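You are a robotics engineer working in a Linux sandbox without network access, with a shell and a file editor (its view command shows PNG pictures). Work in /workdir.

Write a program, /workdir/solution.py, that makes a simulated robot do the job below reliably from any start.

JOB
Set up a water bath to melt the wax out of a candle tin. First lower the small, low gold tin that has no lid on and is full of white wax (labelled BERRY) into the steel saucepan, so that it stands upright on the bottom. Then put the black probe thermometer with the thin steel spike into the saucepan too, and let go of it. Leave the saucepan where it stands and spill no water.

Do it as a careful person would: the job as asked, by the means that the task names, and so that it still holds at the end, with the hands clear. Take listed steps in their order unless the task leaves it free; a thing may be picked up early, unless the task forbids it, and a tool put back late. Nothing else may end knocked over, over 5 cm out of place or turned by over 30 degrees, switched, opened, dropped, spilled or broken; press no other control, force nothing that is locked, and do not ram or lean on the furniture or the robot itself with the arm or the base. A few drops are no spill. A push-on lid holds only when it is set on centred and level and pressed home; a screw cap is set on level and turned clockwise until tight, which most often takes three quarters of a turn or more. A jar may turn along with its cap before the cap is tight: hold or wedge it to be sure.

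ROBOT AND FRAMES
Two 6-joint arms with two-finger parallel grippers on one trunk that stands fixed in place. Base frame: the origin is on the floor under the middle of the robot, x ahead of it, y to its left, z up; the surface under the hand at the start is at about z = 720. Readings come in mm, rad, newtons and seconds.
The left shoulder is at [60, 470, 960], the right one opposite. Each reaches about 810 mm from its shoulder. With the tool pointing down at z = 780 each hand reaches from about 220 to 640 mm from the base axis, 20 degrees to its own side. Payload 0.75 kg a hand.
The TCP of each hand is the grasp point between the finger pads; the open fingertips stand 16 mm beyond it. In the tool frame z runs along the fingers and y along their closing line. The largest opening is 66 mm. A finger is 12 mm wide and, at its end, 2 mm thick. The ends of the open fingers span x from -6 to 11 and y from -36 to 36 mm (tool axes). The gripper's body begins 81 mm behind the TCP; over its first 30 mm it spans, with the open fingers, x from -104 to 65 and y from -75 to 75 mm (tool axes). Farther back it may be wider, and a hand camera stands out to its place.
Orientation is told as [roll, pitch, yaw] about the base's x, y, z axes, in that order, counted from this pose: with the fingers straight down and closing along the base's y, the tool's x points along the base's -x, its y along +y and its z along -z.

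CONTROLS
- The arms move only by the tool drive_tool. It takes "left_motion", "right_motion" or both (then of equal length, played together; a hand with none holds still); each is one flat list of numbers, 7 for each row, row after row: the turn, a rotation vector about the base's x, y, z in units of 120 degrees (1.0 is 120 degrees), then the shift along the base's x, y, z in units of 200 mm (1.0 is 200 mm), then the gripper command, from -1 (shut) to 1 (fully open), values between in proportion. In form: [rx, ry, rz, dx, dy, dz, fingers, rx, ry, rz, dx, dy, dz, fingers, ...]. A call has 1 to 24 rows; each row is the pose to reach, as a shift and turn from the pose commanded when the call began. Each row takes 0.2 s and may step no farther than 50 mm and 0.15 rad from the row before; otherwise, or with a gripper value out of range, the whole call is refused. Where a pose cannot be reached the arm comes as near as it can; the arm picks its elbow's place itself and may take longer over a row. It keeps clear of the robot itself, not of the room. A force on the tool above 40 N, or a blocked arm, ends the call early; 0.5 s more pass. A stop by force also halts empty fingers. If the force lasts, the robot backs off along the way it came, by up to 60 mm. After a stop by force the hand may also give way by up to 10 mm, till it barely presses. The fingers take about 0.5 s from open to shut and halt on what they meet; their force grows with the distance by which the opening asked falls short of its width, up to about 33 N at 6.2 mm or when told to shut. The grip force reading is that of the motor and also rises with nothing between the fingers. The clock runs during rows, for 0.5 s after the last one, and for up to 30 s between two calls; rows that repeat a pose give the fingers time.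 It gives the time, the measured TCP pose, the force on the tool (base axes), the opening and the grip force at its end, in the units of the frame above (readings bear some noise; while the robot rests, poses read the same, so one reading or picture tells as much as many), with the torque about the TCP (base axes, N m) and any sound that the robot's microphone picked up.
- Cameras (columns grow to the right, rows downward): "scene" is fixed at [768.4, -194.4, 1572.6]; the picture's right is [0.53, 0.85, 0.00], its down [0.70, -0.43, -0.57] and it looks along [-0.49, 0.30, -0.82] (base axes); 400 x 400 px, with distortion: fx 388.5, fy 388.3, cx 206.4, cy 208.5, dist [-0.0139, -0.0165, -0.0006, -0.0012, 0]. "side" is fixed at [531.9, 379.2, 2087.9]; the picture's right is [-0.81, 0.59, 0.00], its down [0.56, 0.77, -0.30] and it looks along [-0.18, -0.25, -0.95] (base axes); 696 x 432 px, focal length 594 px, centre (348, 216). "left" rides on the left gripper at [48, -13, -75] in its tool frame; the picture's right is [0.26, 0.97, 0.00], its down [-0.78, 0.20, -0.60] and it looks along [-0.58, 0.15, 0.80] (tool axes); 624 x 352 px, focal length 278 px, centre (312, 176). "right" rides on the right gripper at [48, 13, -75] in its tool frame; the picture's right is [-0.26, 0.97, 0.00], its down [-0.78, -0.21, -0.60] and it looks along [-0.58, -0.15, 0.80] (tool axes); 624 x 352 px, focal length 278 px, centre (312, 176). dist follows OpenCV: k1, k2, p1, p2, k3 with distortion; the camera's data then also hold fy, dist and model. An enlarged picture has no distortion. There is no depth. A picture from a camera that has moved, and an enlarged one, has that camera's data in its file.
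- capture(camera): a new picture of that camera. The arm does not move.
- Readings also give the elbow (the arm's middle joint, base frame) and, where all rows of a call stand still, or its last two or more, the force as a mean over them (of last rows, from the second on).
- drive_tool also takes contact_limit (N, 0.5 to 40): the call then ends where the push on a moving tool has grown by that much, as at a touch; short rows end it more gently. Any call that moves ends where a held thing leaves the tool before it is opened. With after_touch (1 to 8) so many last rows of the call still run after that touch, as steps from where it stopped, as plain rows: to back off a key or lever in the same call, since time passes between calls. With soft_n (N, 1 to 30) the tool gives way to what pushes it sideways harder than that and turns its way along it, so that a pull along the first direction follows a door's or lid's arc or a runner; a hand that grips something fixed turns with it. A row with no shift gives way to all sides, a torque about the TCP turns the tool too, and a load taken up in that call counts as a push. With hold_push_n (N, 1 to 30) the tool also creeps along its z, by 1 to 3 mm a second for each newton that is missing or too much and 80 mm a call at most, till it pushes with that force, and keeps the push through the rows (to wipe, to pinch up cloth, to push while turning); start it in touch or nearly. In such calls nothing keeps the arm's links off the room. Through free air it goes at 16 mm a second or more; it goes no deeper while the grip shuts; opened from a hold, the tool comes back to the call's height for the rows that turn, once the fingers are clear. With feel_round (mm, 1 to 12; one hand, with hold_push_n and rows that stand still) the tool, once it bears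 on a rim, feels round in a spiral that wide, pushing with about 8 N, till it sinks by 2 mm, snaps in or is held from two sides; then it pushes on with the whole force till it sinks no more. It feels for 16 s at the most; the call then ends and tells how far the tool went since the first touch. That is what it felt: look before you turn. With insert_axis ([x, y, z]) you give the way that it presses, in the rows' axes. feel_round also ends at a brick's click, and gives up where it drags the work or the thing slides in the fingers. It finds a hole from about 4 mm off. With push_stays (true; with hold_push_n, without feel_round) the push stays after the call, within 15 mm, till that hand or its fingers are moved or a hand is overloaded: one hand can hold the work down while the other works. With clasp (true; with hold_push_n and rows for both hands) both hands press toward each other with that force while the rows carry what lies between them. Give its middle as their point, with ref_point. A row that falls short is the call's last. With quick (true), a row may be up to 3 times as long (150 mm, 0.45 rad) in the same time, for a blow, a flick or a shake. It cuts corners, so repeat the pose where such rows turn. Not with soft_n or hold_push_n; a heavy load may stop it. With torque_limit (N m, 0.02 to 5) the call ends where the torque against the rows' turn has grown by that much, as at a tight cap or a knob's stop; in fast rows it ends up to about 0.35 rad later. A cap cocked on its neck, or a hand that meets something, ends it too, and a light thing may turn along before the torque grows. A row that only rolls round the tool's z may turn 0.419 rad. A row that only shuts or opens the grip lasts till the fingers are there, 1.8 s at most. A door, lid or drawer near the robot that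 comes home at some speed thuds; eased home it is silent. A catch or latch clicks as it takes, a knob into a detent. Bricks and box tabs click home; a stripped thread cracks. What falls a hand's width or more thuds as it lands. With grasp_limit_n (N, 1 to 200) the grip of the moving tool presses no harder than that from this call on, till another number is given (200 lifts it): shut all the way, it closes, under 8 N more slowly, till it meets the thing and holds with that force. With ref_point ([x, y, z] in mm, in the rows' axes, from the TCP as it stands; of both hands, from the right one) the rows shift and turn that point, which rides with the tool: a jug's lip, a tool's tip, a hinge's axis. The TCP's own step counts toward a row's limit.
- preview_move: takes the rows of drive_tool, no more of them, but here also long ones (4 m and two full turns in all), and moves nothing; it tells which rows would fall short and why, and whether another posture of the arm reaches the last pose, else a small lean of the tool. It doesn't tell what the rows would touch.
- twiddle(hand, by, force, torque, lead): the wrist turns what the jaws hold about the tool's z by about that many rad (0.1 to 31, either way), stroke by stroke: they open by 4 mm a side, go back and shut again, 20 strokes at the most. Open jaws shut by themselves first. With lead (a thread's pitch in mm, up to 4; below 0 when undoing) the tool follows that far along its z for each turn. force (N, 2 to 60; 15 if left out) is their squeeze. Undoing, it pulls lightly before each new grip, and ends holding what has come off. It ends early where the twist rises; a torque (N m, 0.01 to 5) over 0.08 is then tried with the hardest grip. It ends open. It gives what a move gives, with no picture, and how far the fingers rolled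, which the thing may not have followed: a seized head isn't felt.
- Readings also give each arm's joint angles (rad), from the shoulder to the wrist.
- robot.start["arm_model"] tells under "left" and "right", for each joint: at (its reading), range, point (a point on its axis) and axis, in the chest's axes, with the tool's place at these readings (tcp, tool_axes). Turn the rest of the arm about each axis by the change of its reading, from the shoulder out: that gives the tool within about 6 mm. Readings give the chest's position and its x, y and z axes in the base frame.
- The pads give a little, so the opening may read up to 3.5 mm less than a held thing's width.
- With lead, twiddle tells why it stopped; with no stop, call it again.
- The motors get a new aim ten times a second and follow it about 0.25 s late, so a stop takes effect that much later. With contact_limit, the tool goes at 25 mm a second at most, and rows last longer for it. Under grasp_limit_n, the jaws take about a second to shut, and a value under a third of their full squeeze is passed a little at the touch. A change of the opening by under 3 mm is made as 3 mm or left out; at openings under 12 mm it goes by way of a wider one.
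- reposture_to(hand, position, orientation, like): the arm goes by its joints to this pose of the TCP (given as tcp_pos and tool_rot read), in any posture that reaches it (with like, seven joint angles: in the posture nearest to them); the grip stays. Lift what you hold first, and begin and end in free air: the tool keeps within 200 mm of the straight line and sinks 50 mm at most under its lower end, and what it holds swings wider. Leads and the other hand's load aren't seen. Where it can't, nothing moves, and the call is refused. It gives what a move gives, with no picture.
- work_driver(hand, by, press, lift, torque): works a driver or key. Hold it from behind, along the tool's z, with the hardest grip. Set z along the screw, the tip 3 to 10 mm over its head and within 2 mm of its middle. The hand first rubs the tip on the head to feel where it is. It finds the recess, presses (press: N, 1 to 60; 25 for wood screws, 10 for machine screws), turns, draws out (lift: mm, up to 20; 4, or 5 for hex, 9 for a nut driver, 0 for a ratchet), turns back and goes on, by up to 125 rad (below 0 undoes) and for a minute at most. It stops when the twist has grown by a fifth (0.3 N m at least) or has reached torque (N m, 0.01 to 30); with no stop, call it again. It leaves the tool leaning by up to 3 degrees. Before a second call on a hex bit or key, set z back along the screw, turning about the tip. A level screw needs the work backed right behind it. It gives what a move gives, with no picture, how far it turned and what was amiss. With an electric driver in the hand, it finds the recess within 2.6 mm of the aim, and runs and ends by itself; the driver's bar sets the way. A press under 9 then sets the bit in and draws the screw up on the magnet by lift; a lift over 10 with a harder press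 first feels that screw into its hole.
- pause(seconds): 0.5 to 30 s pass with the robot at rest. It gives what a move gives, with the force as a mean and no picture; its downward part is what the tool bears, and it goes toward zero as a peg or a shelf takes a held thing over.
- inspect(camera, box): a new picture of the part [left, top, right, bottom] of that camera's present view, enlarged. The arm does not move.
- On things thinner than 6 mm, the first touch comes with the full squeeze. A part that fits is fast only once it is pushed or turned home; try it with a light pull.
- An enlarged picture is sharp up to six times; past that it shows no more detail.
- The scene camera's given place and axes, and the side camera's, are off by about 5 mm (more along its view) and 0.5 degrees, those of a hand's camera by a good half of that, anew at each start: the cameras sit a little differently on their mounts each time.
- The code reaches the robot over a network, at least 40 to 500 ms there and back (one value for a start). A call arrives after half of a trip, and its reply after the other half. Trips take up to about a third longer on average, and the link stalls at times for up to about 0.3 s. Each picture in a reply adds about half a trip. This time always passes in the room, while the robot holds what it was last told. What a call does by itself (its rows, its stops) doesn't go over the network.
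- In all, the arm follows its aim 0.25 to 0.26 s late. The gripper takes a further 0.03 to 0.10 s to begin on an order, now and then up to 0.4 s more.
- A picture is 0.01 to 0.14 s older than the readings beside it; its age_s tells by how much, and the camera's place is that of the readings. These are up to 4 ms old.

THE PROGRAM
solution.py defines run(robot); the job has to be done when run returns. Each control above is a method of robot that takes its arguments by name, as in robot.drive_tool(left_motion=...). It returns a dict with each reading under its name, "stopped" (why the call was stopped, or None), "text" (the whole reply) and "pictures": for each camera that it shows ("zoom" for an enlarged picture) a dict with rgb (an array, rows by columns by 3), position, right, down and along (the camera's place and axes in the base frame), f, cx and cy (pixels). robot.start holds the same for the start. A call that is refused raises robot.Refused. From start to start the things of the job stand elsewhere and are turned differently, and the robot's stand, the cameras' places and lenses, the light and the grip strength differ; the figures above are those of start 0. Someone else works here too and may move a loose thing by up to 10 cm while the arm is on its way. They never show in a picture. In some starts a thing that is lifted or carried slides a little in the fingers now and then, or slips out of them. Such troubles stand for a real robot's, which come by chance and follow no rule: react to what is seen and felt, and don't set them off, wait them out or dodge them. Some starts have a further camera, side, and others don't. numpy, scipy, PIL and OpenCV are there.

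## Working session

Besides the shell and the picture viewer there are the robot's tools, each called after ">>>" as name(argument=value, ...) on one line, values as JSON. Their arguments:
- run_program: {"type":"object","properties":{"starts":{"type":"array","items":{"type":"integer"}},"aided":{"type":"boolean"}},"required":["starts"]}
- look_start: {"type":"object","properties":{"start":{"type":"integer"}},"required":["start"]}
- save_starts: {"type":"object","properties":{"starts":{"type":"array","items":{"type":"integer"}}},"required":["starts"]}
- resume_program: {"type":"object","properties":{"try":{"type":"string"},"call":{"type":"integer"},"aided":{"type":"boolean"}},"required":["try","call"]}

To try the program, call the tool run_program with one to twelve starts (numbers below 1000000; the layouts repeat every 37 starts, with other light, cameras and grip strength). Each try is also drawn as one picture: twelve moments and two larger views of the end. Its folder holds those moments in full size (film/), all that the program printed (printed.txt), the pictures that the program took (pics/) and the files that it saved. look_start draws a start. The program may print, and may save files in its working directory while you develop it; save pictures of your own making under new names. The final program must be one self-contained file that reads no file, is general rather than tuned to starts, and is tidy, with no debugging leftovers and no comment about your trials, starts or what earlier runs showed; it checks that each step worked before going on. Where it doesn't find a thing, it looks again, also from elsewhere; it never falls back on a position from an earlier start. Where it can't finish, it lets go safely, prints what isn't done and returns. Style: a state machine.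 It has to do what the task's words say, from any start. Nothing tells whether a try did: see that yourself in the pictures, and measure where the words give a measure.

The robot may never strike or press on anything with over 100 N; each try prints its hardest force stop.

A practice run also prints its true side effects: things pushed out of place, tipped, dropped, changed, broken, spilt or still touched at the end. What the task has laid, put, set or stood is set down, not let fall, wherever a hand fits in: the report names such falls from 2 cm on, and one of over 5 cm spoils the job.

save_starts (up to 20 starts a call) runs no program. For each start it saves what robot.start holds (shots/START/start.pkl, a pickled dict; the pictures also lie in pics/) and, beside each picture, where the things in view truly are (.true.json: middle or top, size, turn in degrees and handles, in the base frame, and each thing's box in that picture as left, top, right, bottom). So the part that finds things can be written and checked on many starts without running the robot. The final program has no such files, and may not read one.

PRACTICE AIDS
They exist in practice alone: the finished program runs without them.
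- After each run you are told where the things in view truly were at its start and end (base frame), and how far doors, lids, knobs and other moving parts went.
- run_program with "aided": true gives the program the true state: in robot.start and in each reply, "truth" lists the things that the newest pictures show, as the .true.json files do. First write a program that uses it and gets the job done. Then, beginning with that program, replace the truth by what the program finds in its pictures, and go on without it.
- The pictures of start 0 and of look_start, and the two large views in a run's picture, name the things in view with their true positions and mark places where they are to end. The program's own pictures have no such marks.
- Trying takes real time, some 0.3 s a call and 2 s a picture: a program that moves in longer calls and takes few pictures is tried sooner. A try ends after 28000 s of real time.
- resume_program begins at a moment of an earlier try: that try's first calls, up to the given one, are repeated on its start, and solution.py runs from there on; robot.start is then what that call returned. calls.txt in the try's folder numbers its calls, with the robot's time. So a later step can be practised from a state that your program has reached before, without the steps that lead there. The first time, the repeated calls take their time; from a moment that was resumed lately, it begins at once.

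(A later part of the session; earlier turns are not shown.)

```bash
cd /workdir && cat src/a_base.py src/b_vision.py
```

```text
"""Water bath: stand the open candle tin in the saucepan, then lay the thermometer in beside it.

The fixed cameras find the things roughly; each hand then steers by its own camera.
A thing that no single arm can take to the pan is passed on by way of a free place on the table.
Lengths are in mm, angles in rad.
"""
from dataclasses import dataclass, replace
from functools import partial
from itertools import product

import cv2
import numpy as np
from scipy.spatial.transform import Rotation

TABLE = 720.0
AHEAD, ACROSS, UP = np.eye(3)
TOOL_DOWN = np.diag([-1.0, 1.0, -1.0])
DEG = np.pi / 180

FULL_OPENING = 66.0
FINGERTIP = 16.8                 # beyond the TCP
PAD = 3.0                        # the pads' middle, along the tool's x

PAN_OUTER, PAN_LIP, PAN_INNER = 96.3, 87.0, 83.0         # radii
PAN_RIM, PAN_FLOOR = 87.0, 6.0                           # heights
HANDLE_END = 241.0
TIN_RADIUS, TIN_HEIGHT, WAX_LEVEL = 29.0, 35.0, 21.8
PROBE_LENGTH, PROBE_BODY, PROBE_AXIS = 193.0, 84.0, 8.5
PROBE_GRIP = 40.0                # from its rear end: between the buttons, which the pads must not press


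def unit(v):
    return v / np.linalg.norm(v, axis=-1, keepdims=True)


def turn(vector):
    return Rotation.from_rotvec(vector).as_matrix()


def turn_of(axes):
    return Rotation.from_matrix(axes).as_rotvec()


def yawed(angle):
    return turn(np.multiply.outer(np.ravel(angle), UP)).reshape(np.shape(angle) + (3, 3))


def bearing(v):
    return np.arctan2(v[..., 1], v[..., 0])


def wrap(angle):
    return (angle + np.pi) % (2 * np.pi) - np.pi


def combinations(*choices):
    return [grid.ravel().astype(float) for grid in np.meshgrid(*choices, indexing="ij")]


def circle(radius, height, count):
    a = np.arange(count) * 2 * np.pi / count
    return np.stack([radius * np.cos(a), radius * np.sin(a), np.full(count, float(height))], -1)


def drum(radius, height):
    return np.vstack([circle(radius, 0, 24), circle(radius, height, 24)])


def segment_distance(points, a, b):
    t = np.clip((points - a) @ (b - a) / ((b - a) @ (b - a)), 0, 1)
    return np.linalg.norm(points - a - t[..., None] * (b - a), axis=-1)


@dataclass
class Pose:
    """A frame. A thing's frame lies in the middle of its underside (the thermometer's under its
    grip), with x along the spike or the pan's handle. Arrays of frames can be chained and indexed."""
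    at: np.ndarray
    axes: np.ndarray

    def __matmul__(self, other):
        return Pose(self.at + (self.axes @ other.at[..., None])[..., 0], self.axes @ other.axes)

    def __getitem__(self, index):
        return Pose(self.at[index], self.axes[index])

    @staticmethod
    def stack(poses):
        return Pose(np.array([p.at for p in poses]), np.array([p.axes for p in poses]))

    def inverse(self):
        return Pose(-self.at @ self.axes, self.axes.T)

    def points(self, local):
        local = np.asarray(local, float)
        if self.at.ndim > 1:
            return self.at[..., None, :] + local @ np.swapaxes(self.axes, -1, -2)
        return self.at + local @ self.axes.T

    def local(self, points):
        return (points - self.at) @ self.axes

    def shifted(self, by):
        return Pose(self.at + by, self.axes)

    def raised_to(self, height):
        return self.shifted(max(height - self.at[2], 0) * UP)

    @property
    def yaw(self):
        return float(bearing(self.axes[:, 0]))


# ---------------------------------------------------------------- pictures

LIGHT, PALE, GOLD = np.eye(3)


def camera_of(picture):
    return Pose(np.array(picture["position"], float),
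                np.array([picture["right"], picture["down"], picture["along"]], float).T)


class View:
    """A picture and its camera. Its channels tell how much lighter, paler and more golden
    (below zero: redder) than the wooden top each pixel is; hidden pixels are NaN."""

    def __init__(self, picture, camera=None, hidden=()):
        self.camera = camera or camera_of(picture)
        self.focal = np.array([picture["f"], picture.get("fy", picture["f"])], float)
        self.centre = np.array([picture["cx"], picture["cy"]], float) - 0.5
        self.dist = picture.get("dist")
        log = np.log(cv2.GaussianBlur(np.asarray(picture["rgb"], np.float32), (0, 0), 0.7) + 20)
        pale = log[..., 2] - log[..., 0]
        self.channels = np.dstack([log.mean(2), pale, log[..., 1] - log[..., 0] - 0.47 * pale])
        warm = pale < -0.3
        self.channels -= (np.median(self.channels[warm], axis=0) if warm.mean() > 0.1
                          else np.median(self.channels, axis=(0, 1)) + 0.5 * LIGHT - 0.7 * PALE)
        for solid in hidden:
            self.hide(solid)

    def project(self, points):
        q = self.camera.local(points)
        xy = q[..., :2] / np.maximum(q[..., 2:], 1.0)
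        if self.dist is not None:
            k1, k2, p1, p2, k3 = self.dist
            x, y = xy[..., 0], xy[..., 1]
            r2 = np.minimum(x * x + y * y, 1.0)
            gain = 1 + r2 * (k1 + r2 * (k2 + r2 * k3))
            xy = np.stack([x * gain + 2 * p1 * x * y + p2 * (r2 + 2 * x * x),
                           y * gain + p1 * (r2 + 2 * y * y) + 2 * p2 * x * y], -1)
        return xy * self.focal + self.centre

    def hide(self, solid):
        hull = cv2.convexHull(np.round(np.clip(self.project(solid), -9999, 9999)).astype(np.int32))
        mask = cv2.fillConvexPoly(np.zeros(self.channels.shape[:2], np.uint8), hull, 1)
        self.channels[mask > 0] = np.nan

    def sample(self, pixels):
        pixels = np.clip(pixels, -9, 9999).astype(np.float32)
        return cv2.remap(self.channels, pixels[..., 0], pixels[..., 1], cv2.INTER_LINEAR,
                         borderValue=(np.nan,) * 4)

    def share_in_view(self, points):
        return np.isfinite(self.sample(self.project(points)[None])).mean()

    def redness(self, points, blur=1):
        """How red the picture is at these points, or within about blur pixels across."""
        red = cv2.dilate(np.nan_to_num(-self.channels @ GOLD).clip(0, 0.3), np.ones((blur, blur)))
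        cells = np.clip(np.round(self.project(points)).astype(int) + 1, 0, np.add(red.shape[::-1], 1))
        return np.pad(red, 1)[cells[..., 1], cells[..., 0]]

    def from_above(self, middle, half, step):
        """The picture laid on the level plane through middle: the points and their channels."""
        points = np.pad(square_grid(half, step), ((0, 0), (0, 0), (0, 1))) + middle
        return points, self.sample(self.project(points))


def square_grid(half, step):
    ticks = np.arange(-int(half / step), int(half / step) + 1) * float(step)
    return np.stack(np.meshgrid(ticks, ticks, indexing="ij"), -1)


def ramp(values, low, high):
    """-1 at low, +1 at high, and 0 where nothing is seen."""
    return np.nan_to_num(np.clip(2 * (values - low) / (high - low) - 1, -1, 1)).astype(np.float32)


def foreign(channels):
    """+1 where a pixel is not bare wood, -1 where it is."""
    return np.maximum(ramp(channels @ PALE, 0.12, 0.4), ramp(-channels @ LIGHT, 0.35, 0.8))


def contrast(image, inside, outside=None):
    """For each place, the image's mean over one pattern less that over another."""
    kernel = inside / inside.sum() - (0 if outside is None else outside / outside.sum())
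    return cv2.filter2D(image, -1, kernel.astype(np.float32), borderType=cv2.BORDER_CONSTANT)


def peaks(score, count, apart):
    score = score.copy()
    for _ in range(count):
        i, j = np.unravel_index(np.argmax(score), score.shape)
        yield i, j
        score[max(i - apart, 0):i + apart, max(j - apart, 0):j + apart] = -9


def edge_group(points, inward, channel, width=1.0):
    """Points of an edge, across which the channel rises going inward, over at least width."""
    return np.hstack([points, np.broadcast_to(inward, points.shape),
                      np.tile(np.append(channel, width), (len(points), 1))])


def round_edge(radius, height, channel, width=1.0, count=60):
    return edge_group(circle(radius, height, count), -circle(1.0, 0, count), channel, width)


def outline(corners, eye, channel, width, count):
    """Evenly spaced points on the outline that a convex solid shows to an eye."""
    along = unit(corners.mean(0) - eye)
    right = unit(np.cross(along, AHEAD))
    flat = (corners - eye) @ np.array([right, np.cross(along, right)]).T / ((corners - eye) @ along)[:, None]
    hull = cv2.convexHull(flat.astype(np.float32), returnPoints=False).ravel()
    hull = corners[np.append(hull, hull[0])]
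    sides = np.diff(hull, axis=0)
    run = np.cumsum(np.append(0, np.linalg.norm(np.cross(sides, along), axis=1)))
    at = (np.arange(count) + 0.5) * run[-1] / count
    k = np.searchsorted(run, at) - 1
    points = hull[k] + sides[k] * ((at - run[k]) / np.diff(run)[k])[:, None]
    return edge_group(points, unit(np.cross(points - eye, sides[k])), channel, width)


def crossing_radius(eye, points, height):
    """How far from a thing's axis the lines of sight to these points cross that height."""
    t = (height - eye[2]) / (points[:, 2] - eye[2])
    return np.linalg.norm((eye + t[:, None] * (points[:, :3] - eye))[:, :2], axis=1)


def find_steps(view, pixels, normals, channel, reach, width):
    """The strongest rise of each edge's channel along its normal: offset in pixels and height."""
    span = int(np.ceil(2 * max(reach, 2.0)))
    half = np.clip(np.round(2 * width), 3, 16).astype(int)[:, None]
    pad = span + half.max()
    offsets = np.arange(-pad, pad + 1) * 0.5
    profile = view.sample(pixels[:, None] + offsets[None, :, None] * normals[:, None])
    profile[..., 1] = np.minimum(profile[..., 1], 0.6)
    profile = np.einsum("ntc,nc->nt", profile, channel)
    sums, gaps = np.cumsum(np.nan_to_num(profile), 1), np.cumsum(np.isnan(profile), 1)
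    rows, at = np.arange(len(pixels))[:, None], np.arange(pad - span, pad + span + 1)[None]
    before = np.maximum(at - half - 1, 0)
    rise = (sums[rows, at + half] - sums[rows, at] - sums[rows, at - 1] + sums[rows, before]) / half
    rise[gaps[rows, at + half] > gaps[rows, before]] = np.nan
    seen = np.isfinite(rise[:, span - 2:span + 3]).all(1)
    rise = np.nan_to_num(rise)
    best = np.clip(np.argmax(rise * (1 - 0.4 * np.linspace(-1, 1, 2 * span + 1) ** 2), 1), 1, 2 * span - 1)
    a, b, c = (rise[rows[:, 0], best + k] for k in (-1, 0, 1))
    return 0.5 * (best - span + np.clip(0.5 * (a - c) / np.minimum(a - 2 * b + c, -1e-6), -1, 1)), b, seen


@dataclass
class Fit:
    pose: Pose
    support: float               # the share of the edges in view that were found
    seen: float                  # the share of the edges that were in view
    stray: float                 # how far it lies from its start, in units of the spread
    look: type = None            # the description of the thing that it matches

    def merit(self):
        return self.support + 0.3 * self.seen

    def found(self):
        return self.support * self.seen


def fit_edges(view, edges, start, spread, reaches):
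    """Move a model from start till its edges lie on the picture's. spread is how far it may
    be off along and about its own axes, reaches how far each round searches."""
    def posed(x):
        return start @ Pose(x[:3] * spread[:3], turn(x[3:] * spread[3:]))

    def misses(x):
        return np.sum((view.project(posed(x).points(points)) - pixels) * normals, 1) - offsets

    spread, x = np.asarray(spread, float), np.zeros(6)
    for reach in reaches:
        pose = posed(x)
        model = edges(pose.local(view.camera.at))
        points = model[:, :3]
        pixels = view.project(pose.points(points))
        normals = unit(view.project(pose.points(points + 0.1 * model[:, 3:6])) - pixels)
        scale = view.focal[0] / np.median(view.camera.local(pose.points(points))[:, 2].clip(20))
        offsets, rise, seen = find_steps(view, pixels, normals, model[:, 6:9], reach * scale, model[:, 9] * scale)
        strength = np.clip((rise - 0.03) / 0.05, 0, 1) * seen
        noise = max(0.7, 0.15 * scale, reach * scale / 4)
        for _ in range(4):
            miss = misses(x)
            slope = np.stack([(misses(x + d) - miss) / 1e-3 for d in np.eye(6) * 1e-3], 1)
            weight = strength / (noise ** 2 + miss ** 2)
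            x = x - np.linalg.solve(slope.T @ (slope * weight[:, None]) + np.eye(6), slope.T @ (weight * miss) + x)
    found = strength * (np.abs(misses(x)) < max(1.2, 0.5 * scale * reaches[-1]))
    return Fit(posed(x), found.sum() / max(seen.sum(), 1), seen.mean(), np.abs(x[:3]).max())


class Thing:
    """How a thing looks: rough places for it in a view, and the edges of its model as an eye sees them."""

    @classmethod
    def models(cls):
        return [cls.edges]

    @staticmethod
    def other_side():
        return None

    @staticmethod
    def plausible(view, fit):
        return True

    @staticmethod
    def variants(pose):
        return [pose]

    @staticmethod
    def spread(height, tilt):
        """For fit_edges, of a thing that stands level, given the doubt in the camera's height and tilt."""
        return [15, 15, height, tilt, tilt, 0]

    @staticmethod
    def is_aloft(pose):
        return False

    @classmethod
    def levelled(cls, pose):
        if cls.is_aloft(pose):
            return pose
        return Pose(pose.points(cls.middle * UP) - cls.middle * UP, yawed(pose.yaw))


class Pan(Thing):
    name, size, middle = "saucepan", 135.0, 85.0
    reaches, least_support = (14, 10, 6, 4, 3), 0.4

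    @staticmethod
    def candidates(view, near, half, count):
        points, channels = view.from_above(near + (PAN_RIM - 2) * UP, half + 110, 3)
        steel, r = ramp(channels @ PALE, 0.15, 0.45), np.linalg.norm(square_grid(112, 3), axis=-1)
        around = (r > 99) & (r < 112)
        score = contrast(steel, r < 90, around) + contrast(steel, (r > 80) & (r < 94), around)
        return [Pose(points[k] - (PAN_RIM - 2) * UP, np.eye(3)) for k in peaks(score, count, 20)]

    @staticmethod
    def edges(eye):
        water = round_edge(82.0, 15.0, 0.5 * LIGHT, 2.0)
        return np.vstack([round_edge(PAN_OUTER, PAN_RIM - 2, PALE, 3.0, 120),
                          water[crossing_radius(eye, water, PAN_RIM) < 80]])

    @staticmethod
    def plausible(view, fit):
        """A short piece of its rim is like many another edge, so it has to match well."""
        return fit.support > 0.65 - 0.25 * fit.seen

    @staticmethod
    def solids(spare):
        return [drum(PAN_OUTER + spare, PAN_RIM), Pan.handle(spare)]

    @staticmethod
    def handle(spare):
        return list(product((PAN_OUTER - 10, HANDLE_END + spare), (-17 - spare, 17 + spare), (65, PAN_RIM + 5)))

    @staticmethod
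    def with_handle(view, pose):
        """The pose turned to the handle: a narrow strip off the rim that is unlike the wood beside it."""
        angles = np.arange(180) * 2 * DEG
        strip = np.array([[[r, y, 75.0 + 0.06 * (r - 100)] for r in range(106, 235, 4)]
                          for y in (-34, -27, -7, 0, 7, 27, 34)], float)
        points = pose.at + np.einsum("aij,yrj->ayri", yawed(angles), strip)
        channels = view.sample(view.project(points.reshape(180, -1, 3))).reshape(points.shape)
        unlike = np.nan_to_num(np.minimum(np.abs(channels @ LIGHT) + np.abs(channels @ PALE), 0.7), nan=0.3)
        rough = np.nan_to_num(np.minimum(np.abs(np.diff(channels[:, 2:5] @ LIGHT, axis=2)), 0.3))
        score = unlike[:, 2:5].mean((1, 2)) - 0.7 * unlike[:, [0, 1, 5, 6]].mean((1, 2)) + 3 * rough.mean((1, 2))
        return Pose(pose.at, yawed(angles[np.argmax(score)]))


class Tin(Thing):
    name, size, middle = "candle tin", 70.0, 30.0
    reaches, least_support = (5, 3, 2, 1.5, 1.2), 0.6

    @staticmethod
    def candidates(view, near, half, count):
        points, channels = view.from_above(near + 30 * UP, half + 36, 1.5)
        wax = np.minimum(ramp(channels @ PALE, 0.1, 0.4), ramp(channels @ LIGHT, -0.9, -0.5))
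        metal = np.maximum(ramp(channels @ GOLD, 0.0, 0.1), ramp(-channels @ PALE, -0.2, 0.2))
        r = np.linalg.norm(square_grid(36, 1.5), axis=-1)
        score = contrast(wax, r < 20) + contrast(metal, (r > 26) & (r < 31))
        return [Pose(points[k] - 30 * UP, np.eye(3)) for k in peaks(score, count, 20)]

    @staticmethod
    def edges(eye):
        rim, lip, wax = (round_edge(28.65, TIN_HEIGHT, 1.5 * GOLD, 0.7), round_edge(27.65, TIN_HEIGHT, PALE),
                         round_edge(28.7, WAX_LEVEL, PALE))
        return np.vstack([rim[crossing_radius(eye, rim, WAX_LEVEL) > 29.8],
                          lip[crossing_radius(eye, lip, WAX_LEVEL) < 27.4],
                          wax[crossing_radius(eye, wax, TIN_HEIGHT) < 27.2]])

    @staticmethod
    def plausible(view, fit):
        """It shows white wax where a lid would be golden."""
        wax = np.vstack([circle(radius, WAX_LEVEL, 12) for radius in (8, 14, 20)])
        golden = view.sample(view.project(fit.pose.points(wax))[None])[0] @ GOLD
        return np.sum(golden > 0.07) <= np.sum(golden < 0.07)

    @staticmethod
    def solids(spare):
        return [drum(TIN_RADIUS + spare, TIN_HEIGHT)]


class Probe(Thing):
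    name, size, middle = "thermometer", 160.0, 10.0
    reaches, least_support = (5, 3, 2, 1.5, 1.2), 0.66
    REAR = np.array([-PROBE_GRIP, 0, PROBE_AXIS])
    TIP = np.array([PROBE_LENGTH - PROBE_GRIP, 0, PROBE_AXIS])
    RINGS, BUTTONS = (11.7, 68.2), (20.6, 58.0)
    FLAT, ON_SIDE = np.array([[1, 10.5, PROBE_AXIS], [1, PROBE_AXIS, 10.5]])     # what BODY is scaled by
    BODY = np.vstack([np.roll(circle(share, along, 24), 1, 1)
                      for along, share in ((0, 0.72), (3.5, 0.97), (8, 1), (70, 1), (74, 0.85), (80, 0.35))])

    @staticmethod
    def candidates(view, near, half, count):
        points, channels = view.from_above(near + 10 * UP, half + 110, 2)
        body = ramp(channels @ PALE, 0.15, 0.45) + 0.3 * ramp(-channels @ LIGHT, 0.3, 0.9)
        red = np.nan_to_num(np.clip(-channels @ GOLD, 0, 0.3)).astype(np.float32)
        steel = np.nan_to_num(np.clip(channels @ PALE, 0, 0.6)).astype(np.float32)
        grid, angles, scores = square_grid(120, 2), np.arange(60) * 6 * DEG, []
        for angle in angles:
            s = grid @ [np.cos(angle), np.sin(angle)] + PROBE_GRIP
            w = np.abs(grid @ [-np.sin(angle), np.cos(angle)])
            core, along = (s > 1) & (s < 78) & (w < 8), (s > 90) & (s < 160)
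            around = (s > -16) & (s < 96) & (w < 19) & ((w > 13) | (s < -3) | ((s > 81) & (w > 6)))
            scores.append(contrast(body, core, around) + 5 * contrast(red, core)
                          + 4 * contrast(steel, along & (w < 3.5), along & (w > 5) & (w < 11)))
        best = np.argmax(scores, 0)
        return [Pose(points[k] - 10 * UP, yawed(angles[best[k]])) for k in peaks(np.max(scores, 0), count, 25)]

    @staticmethod
    def variants(pose):
        """Its body is much alike from either end, and a small error in height slides it along."""
        turned = Pose(pose.points([80 - 2 * PROBE_GRIP, 0, 0]), pose.axes @ yawed(np.pi))
        return [p.shifted(s * p.axes[:, 0]) for p in (pose, turned) for s in (0, -5, 5, -10, 10)]

    @staticmethod
    def spread(height, tilt):
        return [15, 15, height, 0, tilt, 0.1]

    @staticmethod
    def contour(eye, girth=FLAT):
        return outline(Probe.REAR + Probe.BODY * girth, eye, 0.5 * (PALE - LIGHT), 1.5, 40)

    @staticmethod
    def spike(eye, gleam):
        side = unit(np.cross(AHEAD, eye - Probe.REAR))
        axis = Probe.REAR + np.linspace(92, 188, 14)[:, None] * AHEAD
        return np.vstack([edge_group(axis + 1.7 * out, -out, 0.7 * PALE + gleam * LIGHT) for out in (side, -side)])

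    @staticmethod
    def rings(eye, girth=FLAT):
        facing = np.arctan2(eye[2] - PROBE_AXIS, eye[1]) + np.linspace(-0.6, 0.6, 5)
        arc = Probe.REAR + np.stack([0 * facing, np.cos(facing), np.sin(facing)], -1) * (girth - 0.2)
        return np.vstack([edge_group(arc + (ring + 0.9 * sign) * AHEAD, -sign * AHEAD, -GOLD, 0.7)
                          for ring in Probe.RINGS for sign in (1, -1)])

    @staticmethod
    def face(roll=0.0):
        """The grey panel and the two red buttons."""
        groups = [round_edge(3.2, 9.0, -GOLD, 1.0, 8) + np.pad(s * AHEAD, (0, 7)) for s in Probe.BUTTONS]
        for sign in (1, -1):
            side = np.linspace([18, 6.3 * sign, 8.5], [61, 6.3 * sign, 8.5], 6)
            end = np.linspace([39.3 + 23.7 * sign, -4.5, 8.5], [39.3 + 23.7 * sign, 4.5, 8.5], 3)
            groups += [edge_group(side, -sign * ACROSS, 0.3 * LIGHT, 0.5),
                       edge_group(end, -sign * AHEAD, 0.3 * LIGHT, 0.5)]
        edges = np.vstack(groups)
        edges[:, :6] = edges[:, :6] @ np.kron(np.eye(2), turn(roll * AHEAD).T)
        return edges + np.pad(Probe.REAR, (0, 7))

    @staticmethod
    def edges(eye):
        return np.vstack([Probe.contour(eye), Probe.spike(eye, 0.3), Probe.rings(eye), Probe.face()])

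    @staticmethod
    def other_side():
        return ProbeRolled

    @staticmethod
    def solids(spare):
        return [Probe.REAR + list(product((-spare, end + spare), (-y - spare, y + spare), (-z, z)))
                for end, y, z in ((PROBE_BODY, 10.5, PROBE_AXIS), (PROBE_LENGTH, 2, 2))]

    @staticmethod
    def shows_buttons(view, pose):
        spots = [[s + ds, y, 9] for s in Probe.BUTTONS for ds in (-2, 0, 2) for y in (-3, 0, 3)]
        return view.redness(pose.points(Probe.REAR + spots)).max() > 0.2

    @staticmethod
    def is_aloft(pose):
        return abs(pose.axes[2, 0]) > 0.25


class ProbeAloft(Probe):
    """The thermometer off the table. Against the pan its outline is faint, and its spike dark or bright."""
    least_support = 0.5

    @staticmethod
    def edges(eye, gleam=0.3, roll=0.0):
        return np.vstack([Probe.spike(eye, gleam), Probe.rings(eye), Probe.face(roll)])

    @classmethod
    def models(cls):
        return [partial(cls.edges, gleam=gleam) for gleam in (0.3, -0.3)]

    @staticmethod
    def variants(pose):
        return [pose.shifted(pose.axes @ (x, y, 0)) for x, y in ((0, 0), (-6, 0), (6, 0), (0, -6), (0, 6))]


class ProbeLeaning(ProbeAloft):
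    """The thermometer on the pan's rim, where it may roll part of the way over."""

    @classmethod
    def models(cls):
        return [partial(edges, roll=roll) for edges in super().models() for roll in np.linspace(-0.9, 0.9, 5)]

    @staticmethod
    def likeliest(view, poses, count):
        """Of many poses, those that are not seen end on and have both rings on red pixels."""
        marks = Probe.REAR + [[s, y, z] for s in Probe.RINGS for y, z in ((-6, 6.8), (0, 8.3), (6, 6.8))]
        red = view.redness(poses.points(marks), 3).reshape(-1, 2, 3).mean(2).min(1)
        red[np.abs(np.sum(unit(poses.at - view.camera.at) * poses.axes[..., 0], -1)) > 0.85] = 0
        return [poses[k] for k in np.argsort(-red)[:count] if red[k] > 0.07]


class ProbeRolled(ProbeAloft):
    """The thermometer as it may lie after a fall: face down, or on its side."""
    least_support = 0.42

    @staticmethod
    def edges(eye, gleam=0.3, girth=Probe.FLAT):
        return np.vstack([Probe.contour(eye, girth), Probe.spike(eye, gleam), Probe.rings(eye, girth)])

    @classmethod
    def models(cls):
        return [partial(edges, girth=girth) for edges in super().models() for girth in (cls.FLAT, cls.ON_SIDE)]

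    @staticmethod
    def other_side():
        return None

    @staticmethod
    def plausible(view, fit):
        tops = [[s, 0, z] for s in Probe.RINGS for z in (8.3, 10.3)]
        ringed = view.redness(fit.pose.points(Probe.REAR + tops), 3).max() > 0.08
        return fit.support > 0.8 - 0.4 * fit.seen and ringed and not Probe.shows_buttons(view, fit.pose)


def best_fit(view, thing, starts, spread, least_seen=0.25, slack=0.0):
    """The best of the fits from these starting poses, or None if none is borne out by the picture.
    With slack, a weaker match will do: for a thing that was there a moment ago."""
    while thing:
        fits = [fit_edges(view, edges, start, spread, thing.reaches) for edges in thing.models() for start in starts]
        fits = [fit for fit in fits if fit.seen > least_seen and fit.support > thing.least_support - slack
                and fit.stray < 3.2 and thing.plausible(view, fit)]
        if fits:
            return replace(max(fits, key=Fit.merit), look=thing)
        thing = thing.other_side()
    return None


def better(fit, rival):
    """The fit, unless its rival is clearly better, and not just for having less in view. Either may be None."""
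    if fit is None or rival is None:
        return fit or rival
    return rival if rival.merit() > fit.merit() + 0.08 and rival.found() > fit.found() else fit


def locate(view, thing, near, half, spread, count=2):
    """The fit of a thing that stands within about half of near, or None."""
    for rough in thing.candidates(view, near, half, count):
        fit = best_fit(view, thing, thing.variants(rough), spread)
        if fit:
            return fit
    return None


def finger_solids(opening):
    """Corners of the two fingers in the tool frame, with a little to spare."""
    corners = np.array([[10, -0.3, 17.6], [-2.6, -0.3, 17.6], [8.5, 5, 17], [22.2, 32, -50],
                        [-27, 6.2, -50], [-27, 32, -50], [22.2, 6.2, -50], [-2.6, 5, 17]])
    return [(corners + [0, opening / 2, 0]) * [1, sign, 1] for sign in (1, -1)]


def finger_edges(opening):
    groups = []
    for sign in (1, -1):
        for a, b, inward, count in (((7.71, 4.37, 16), (13.51, 16.04, -12), (-1, 0, 0), 14),
                                    ((9.3, 0.31, 16.71), (-1.85, 0.31, 16.91), (0, 0, -1), 6),
                                    ((-1.85, 0.31, 16.91), (-20.62, 5.49, -35), (1, 0, 0), 14)):
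            line = np.linspace(a, b, 100)[np.linspace(12, 88, count).astype(int)] + [0, opening / 2, 0]
            groups.append(np.hstack([line, np.tile(unit(np.subtract(b, a)), (count, 1)), np.tile(inward, (count, 1))])
                          * np.tile([1, sign, 1], 3))
    return np.vstack(groups)


def true_mount(picture, nominal, opening):
    """Where a hand's camera sits in the tool frame, from the outline of the fingers in its picture."""
    view, model = View(picture, nominal), finger_edges(opening)

    def edges(eye):
        normal = unit(np.cross(model[:, 3:6], model[:, :3] - eye))
        normal *= np.sign(np.sum(normal * model[:, 6:], 1))[:, None]
        return edge_group(model[:, :3], normal, 0.3 * (PALE - LIGHT), 0.4)

    about_camera = Pose(nominal.at, np.eye(3))
    fit = fit_edges(view, lambda eye: edges(eye + nominal.at) - np.pad(nominal.at, (0, 7)), about_camera,
                    [2.5, 2.5, 2.5] + [0.2 * DEG] * 3, (7, 5, 3, 2, 1, 0.7))
    return about_camera @ fit.pose.inverse() @ nominal if fit.support > 0.5 else None
```

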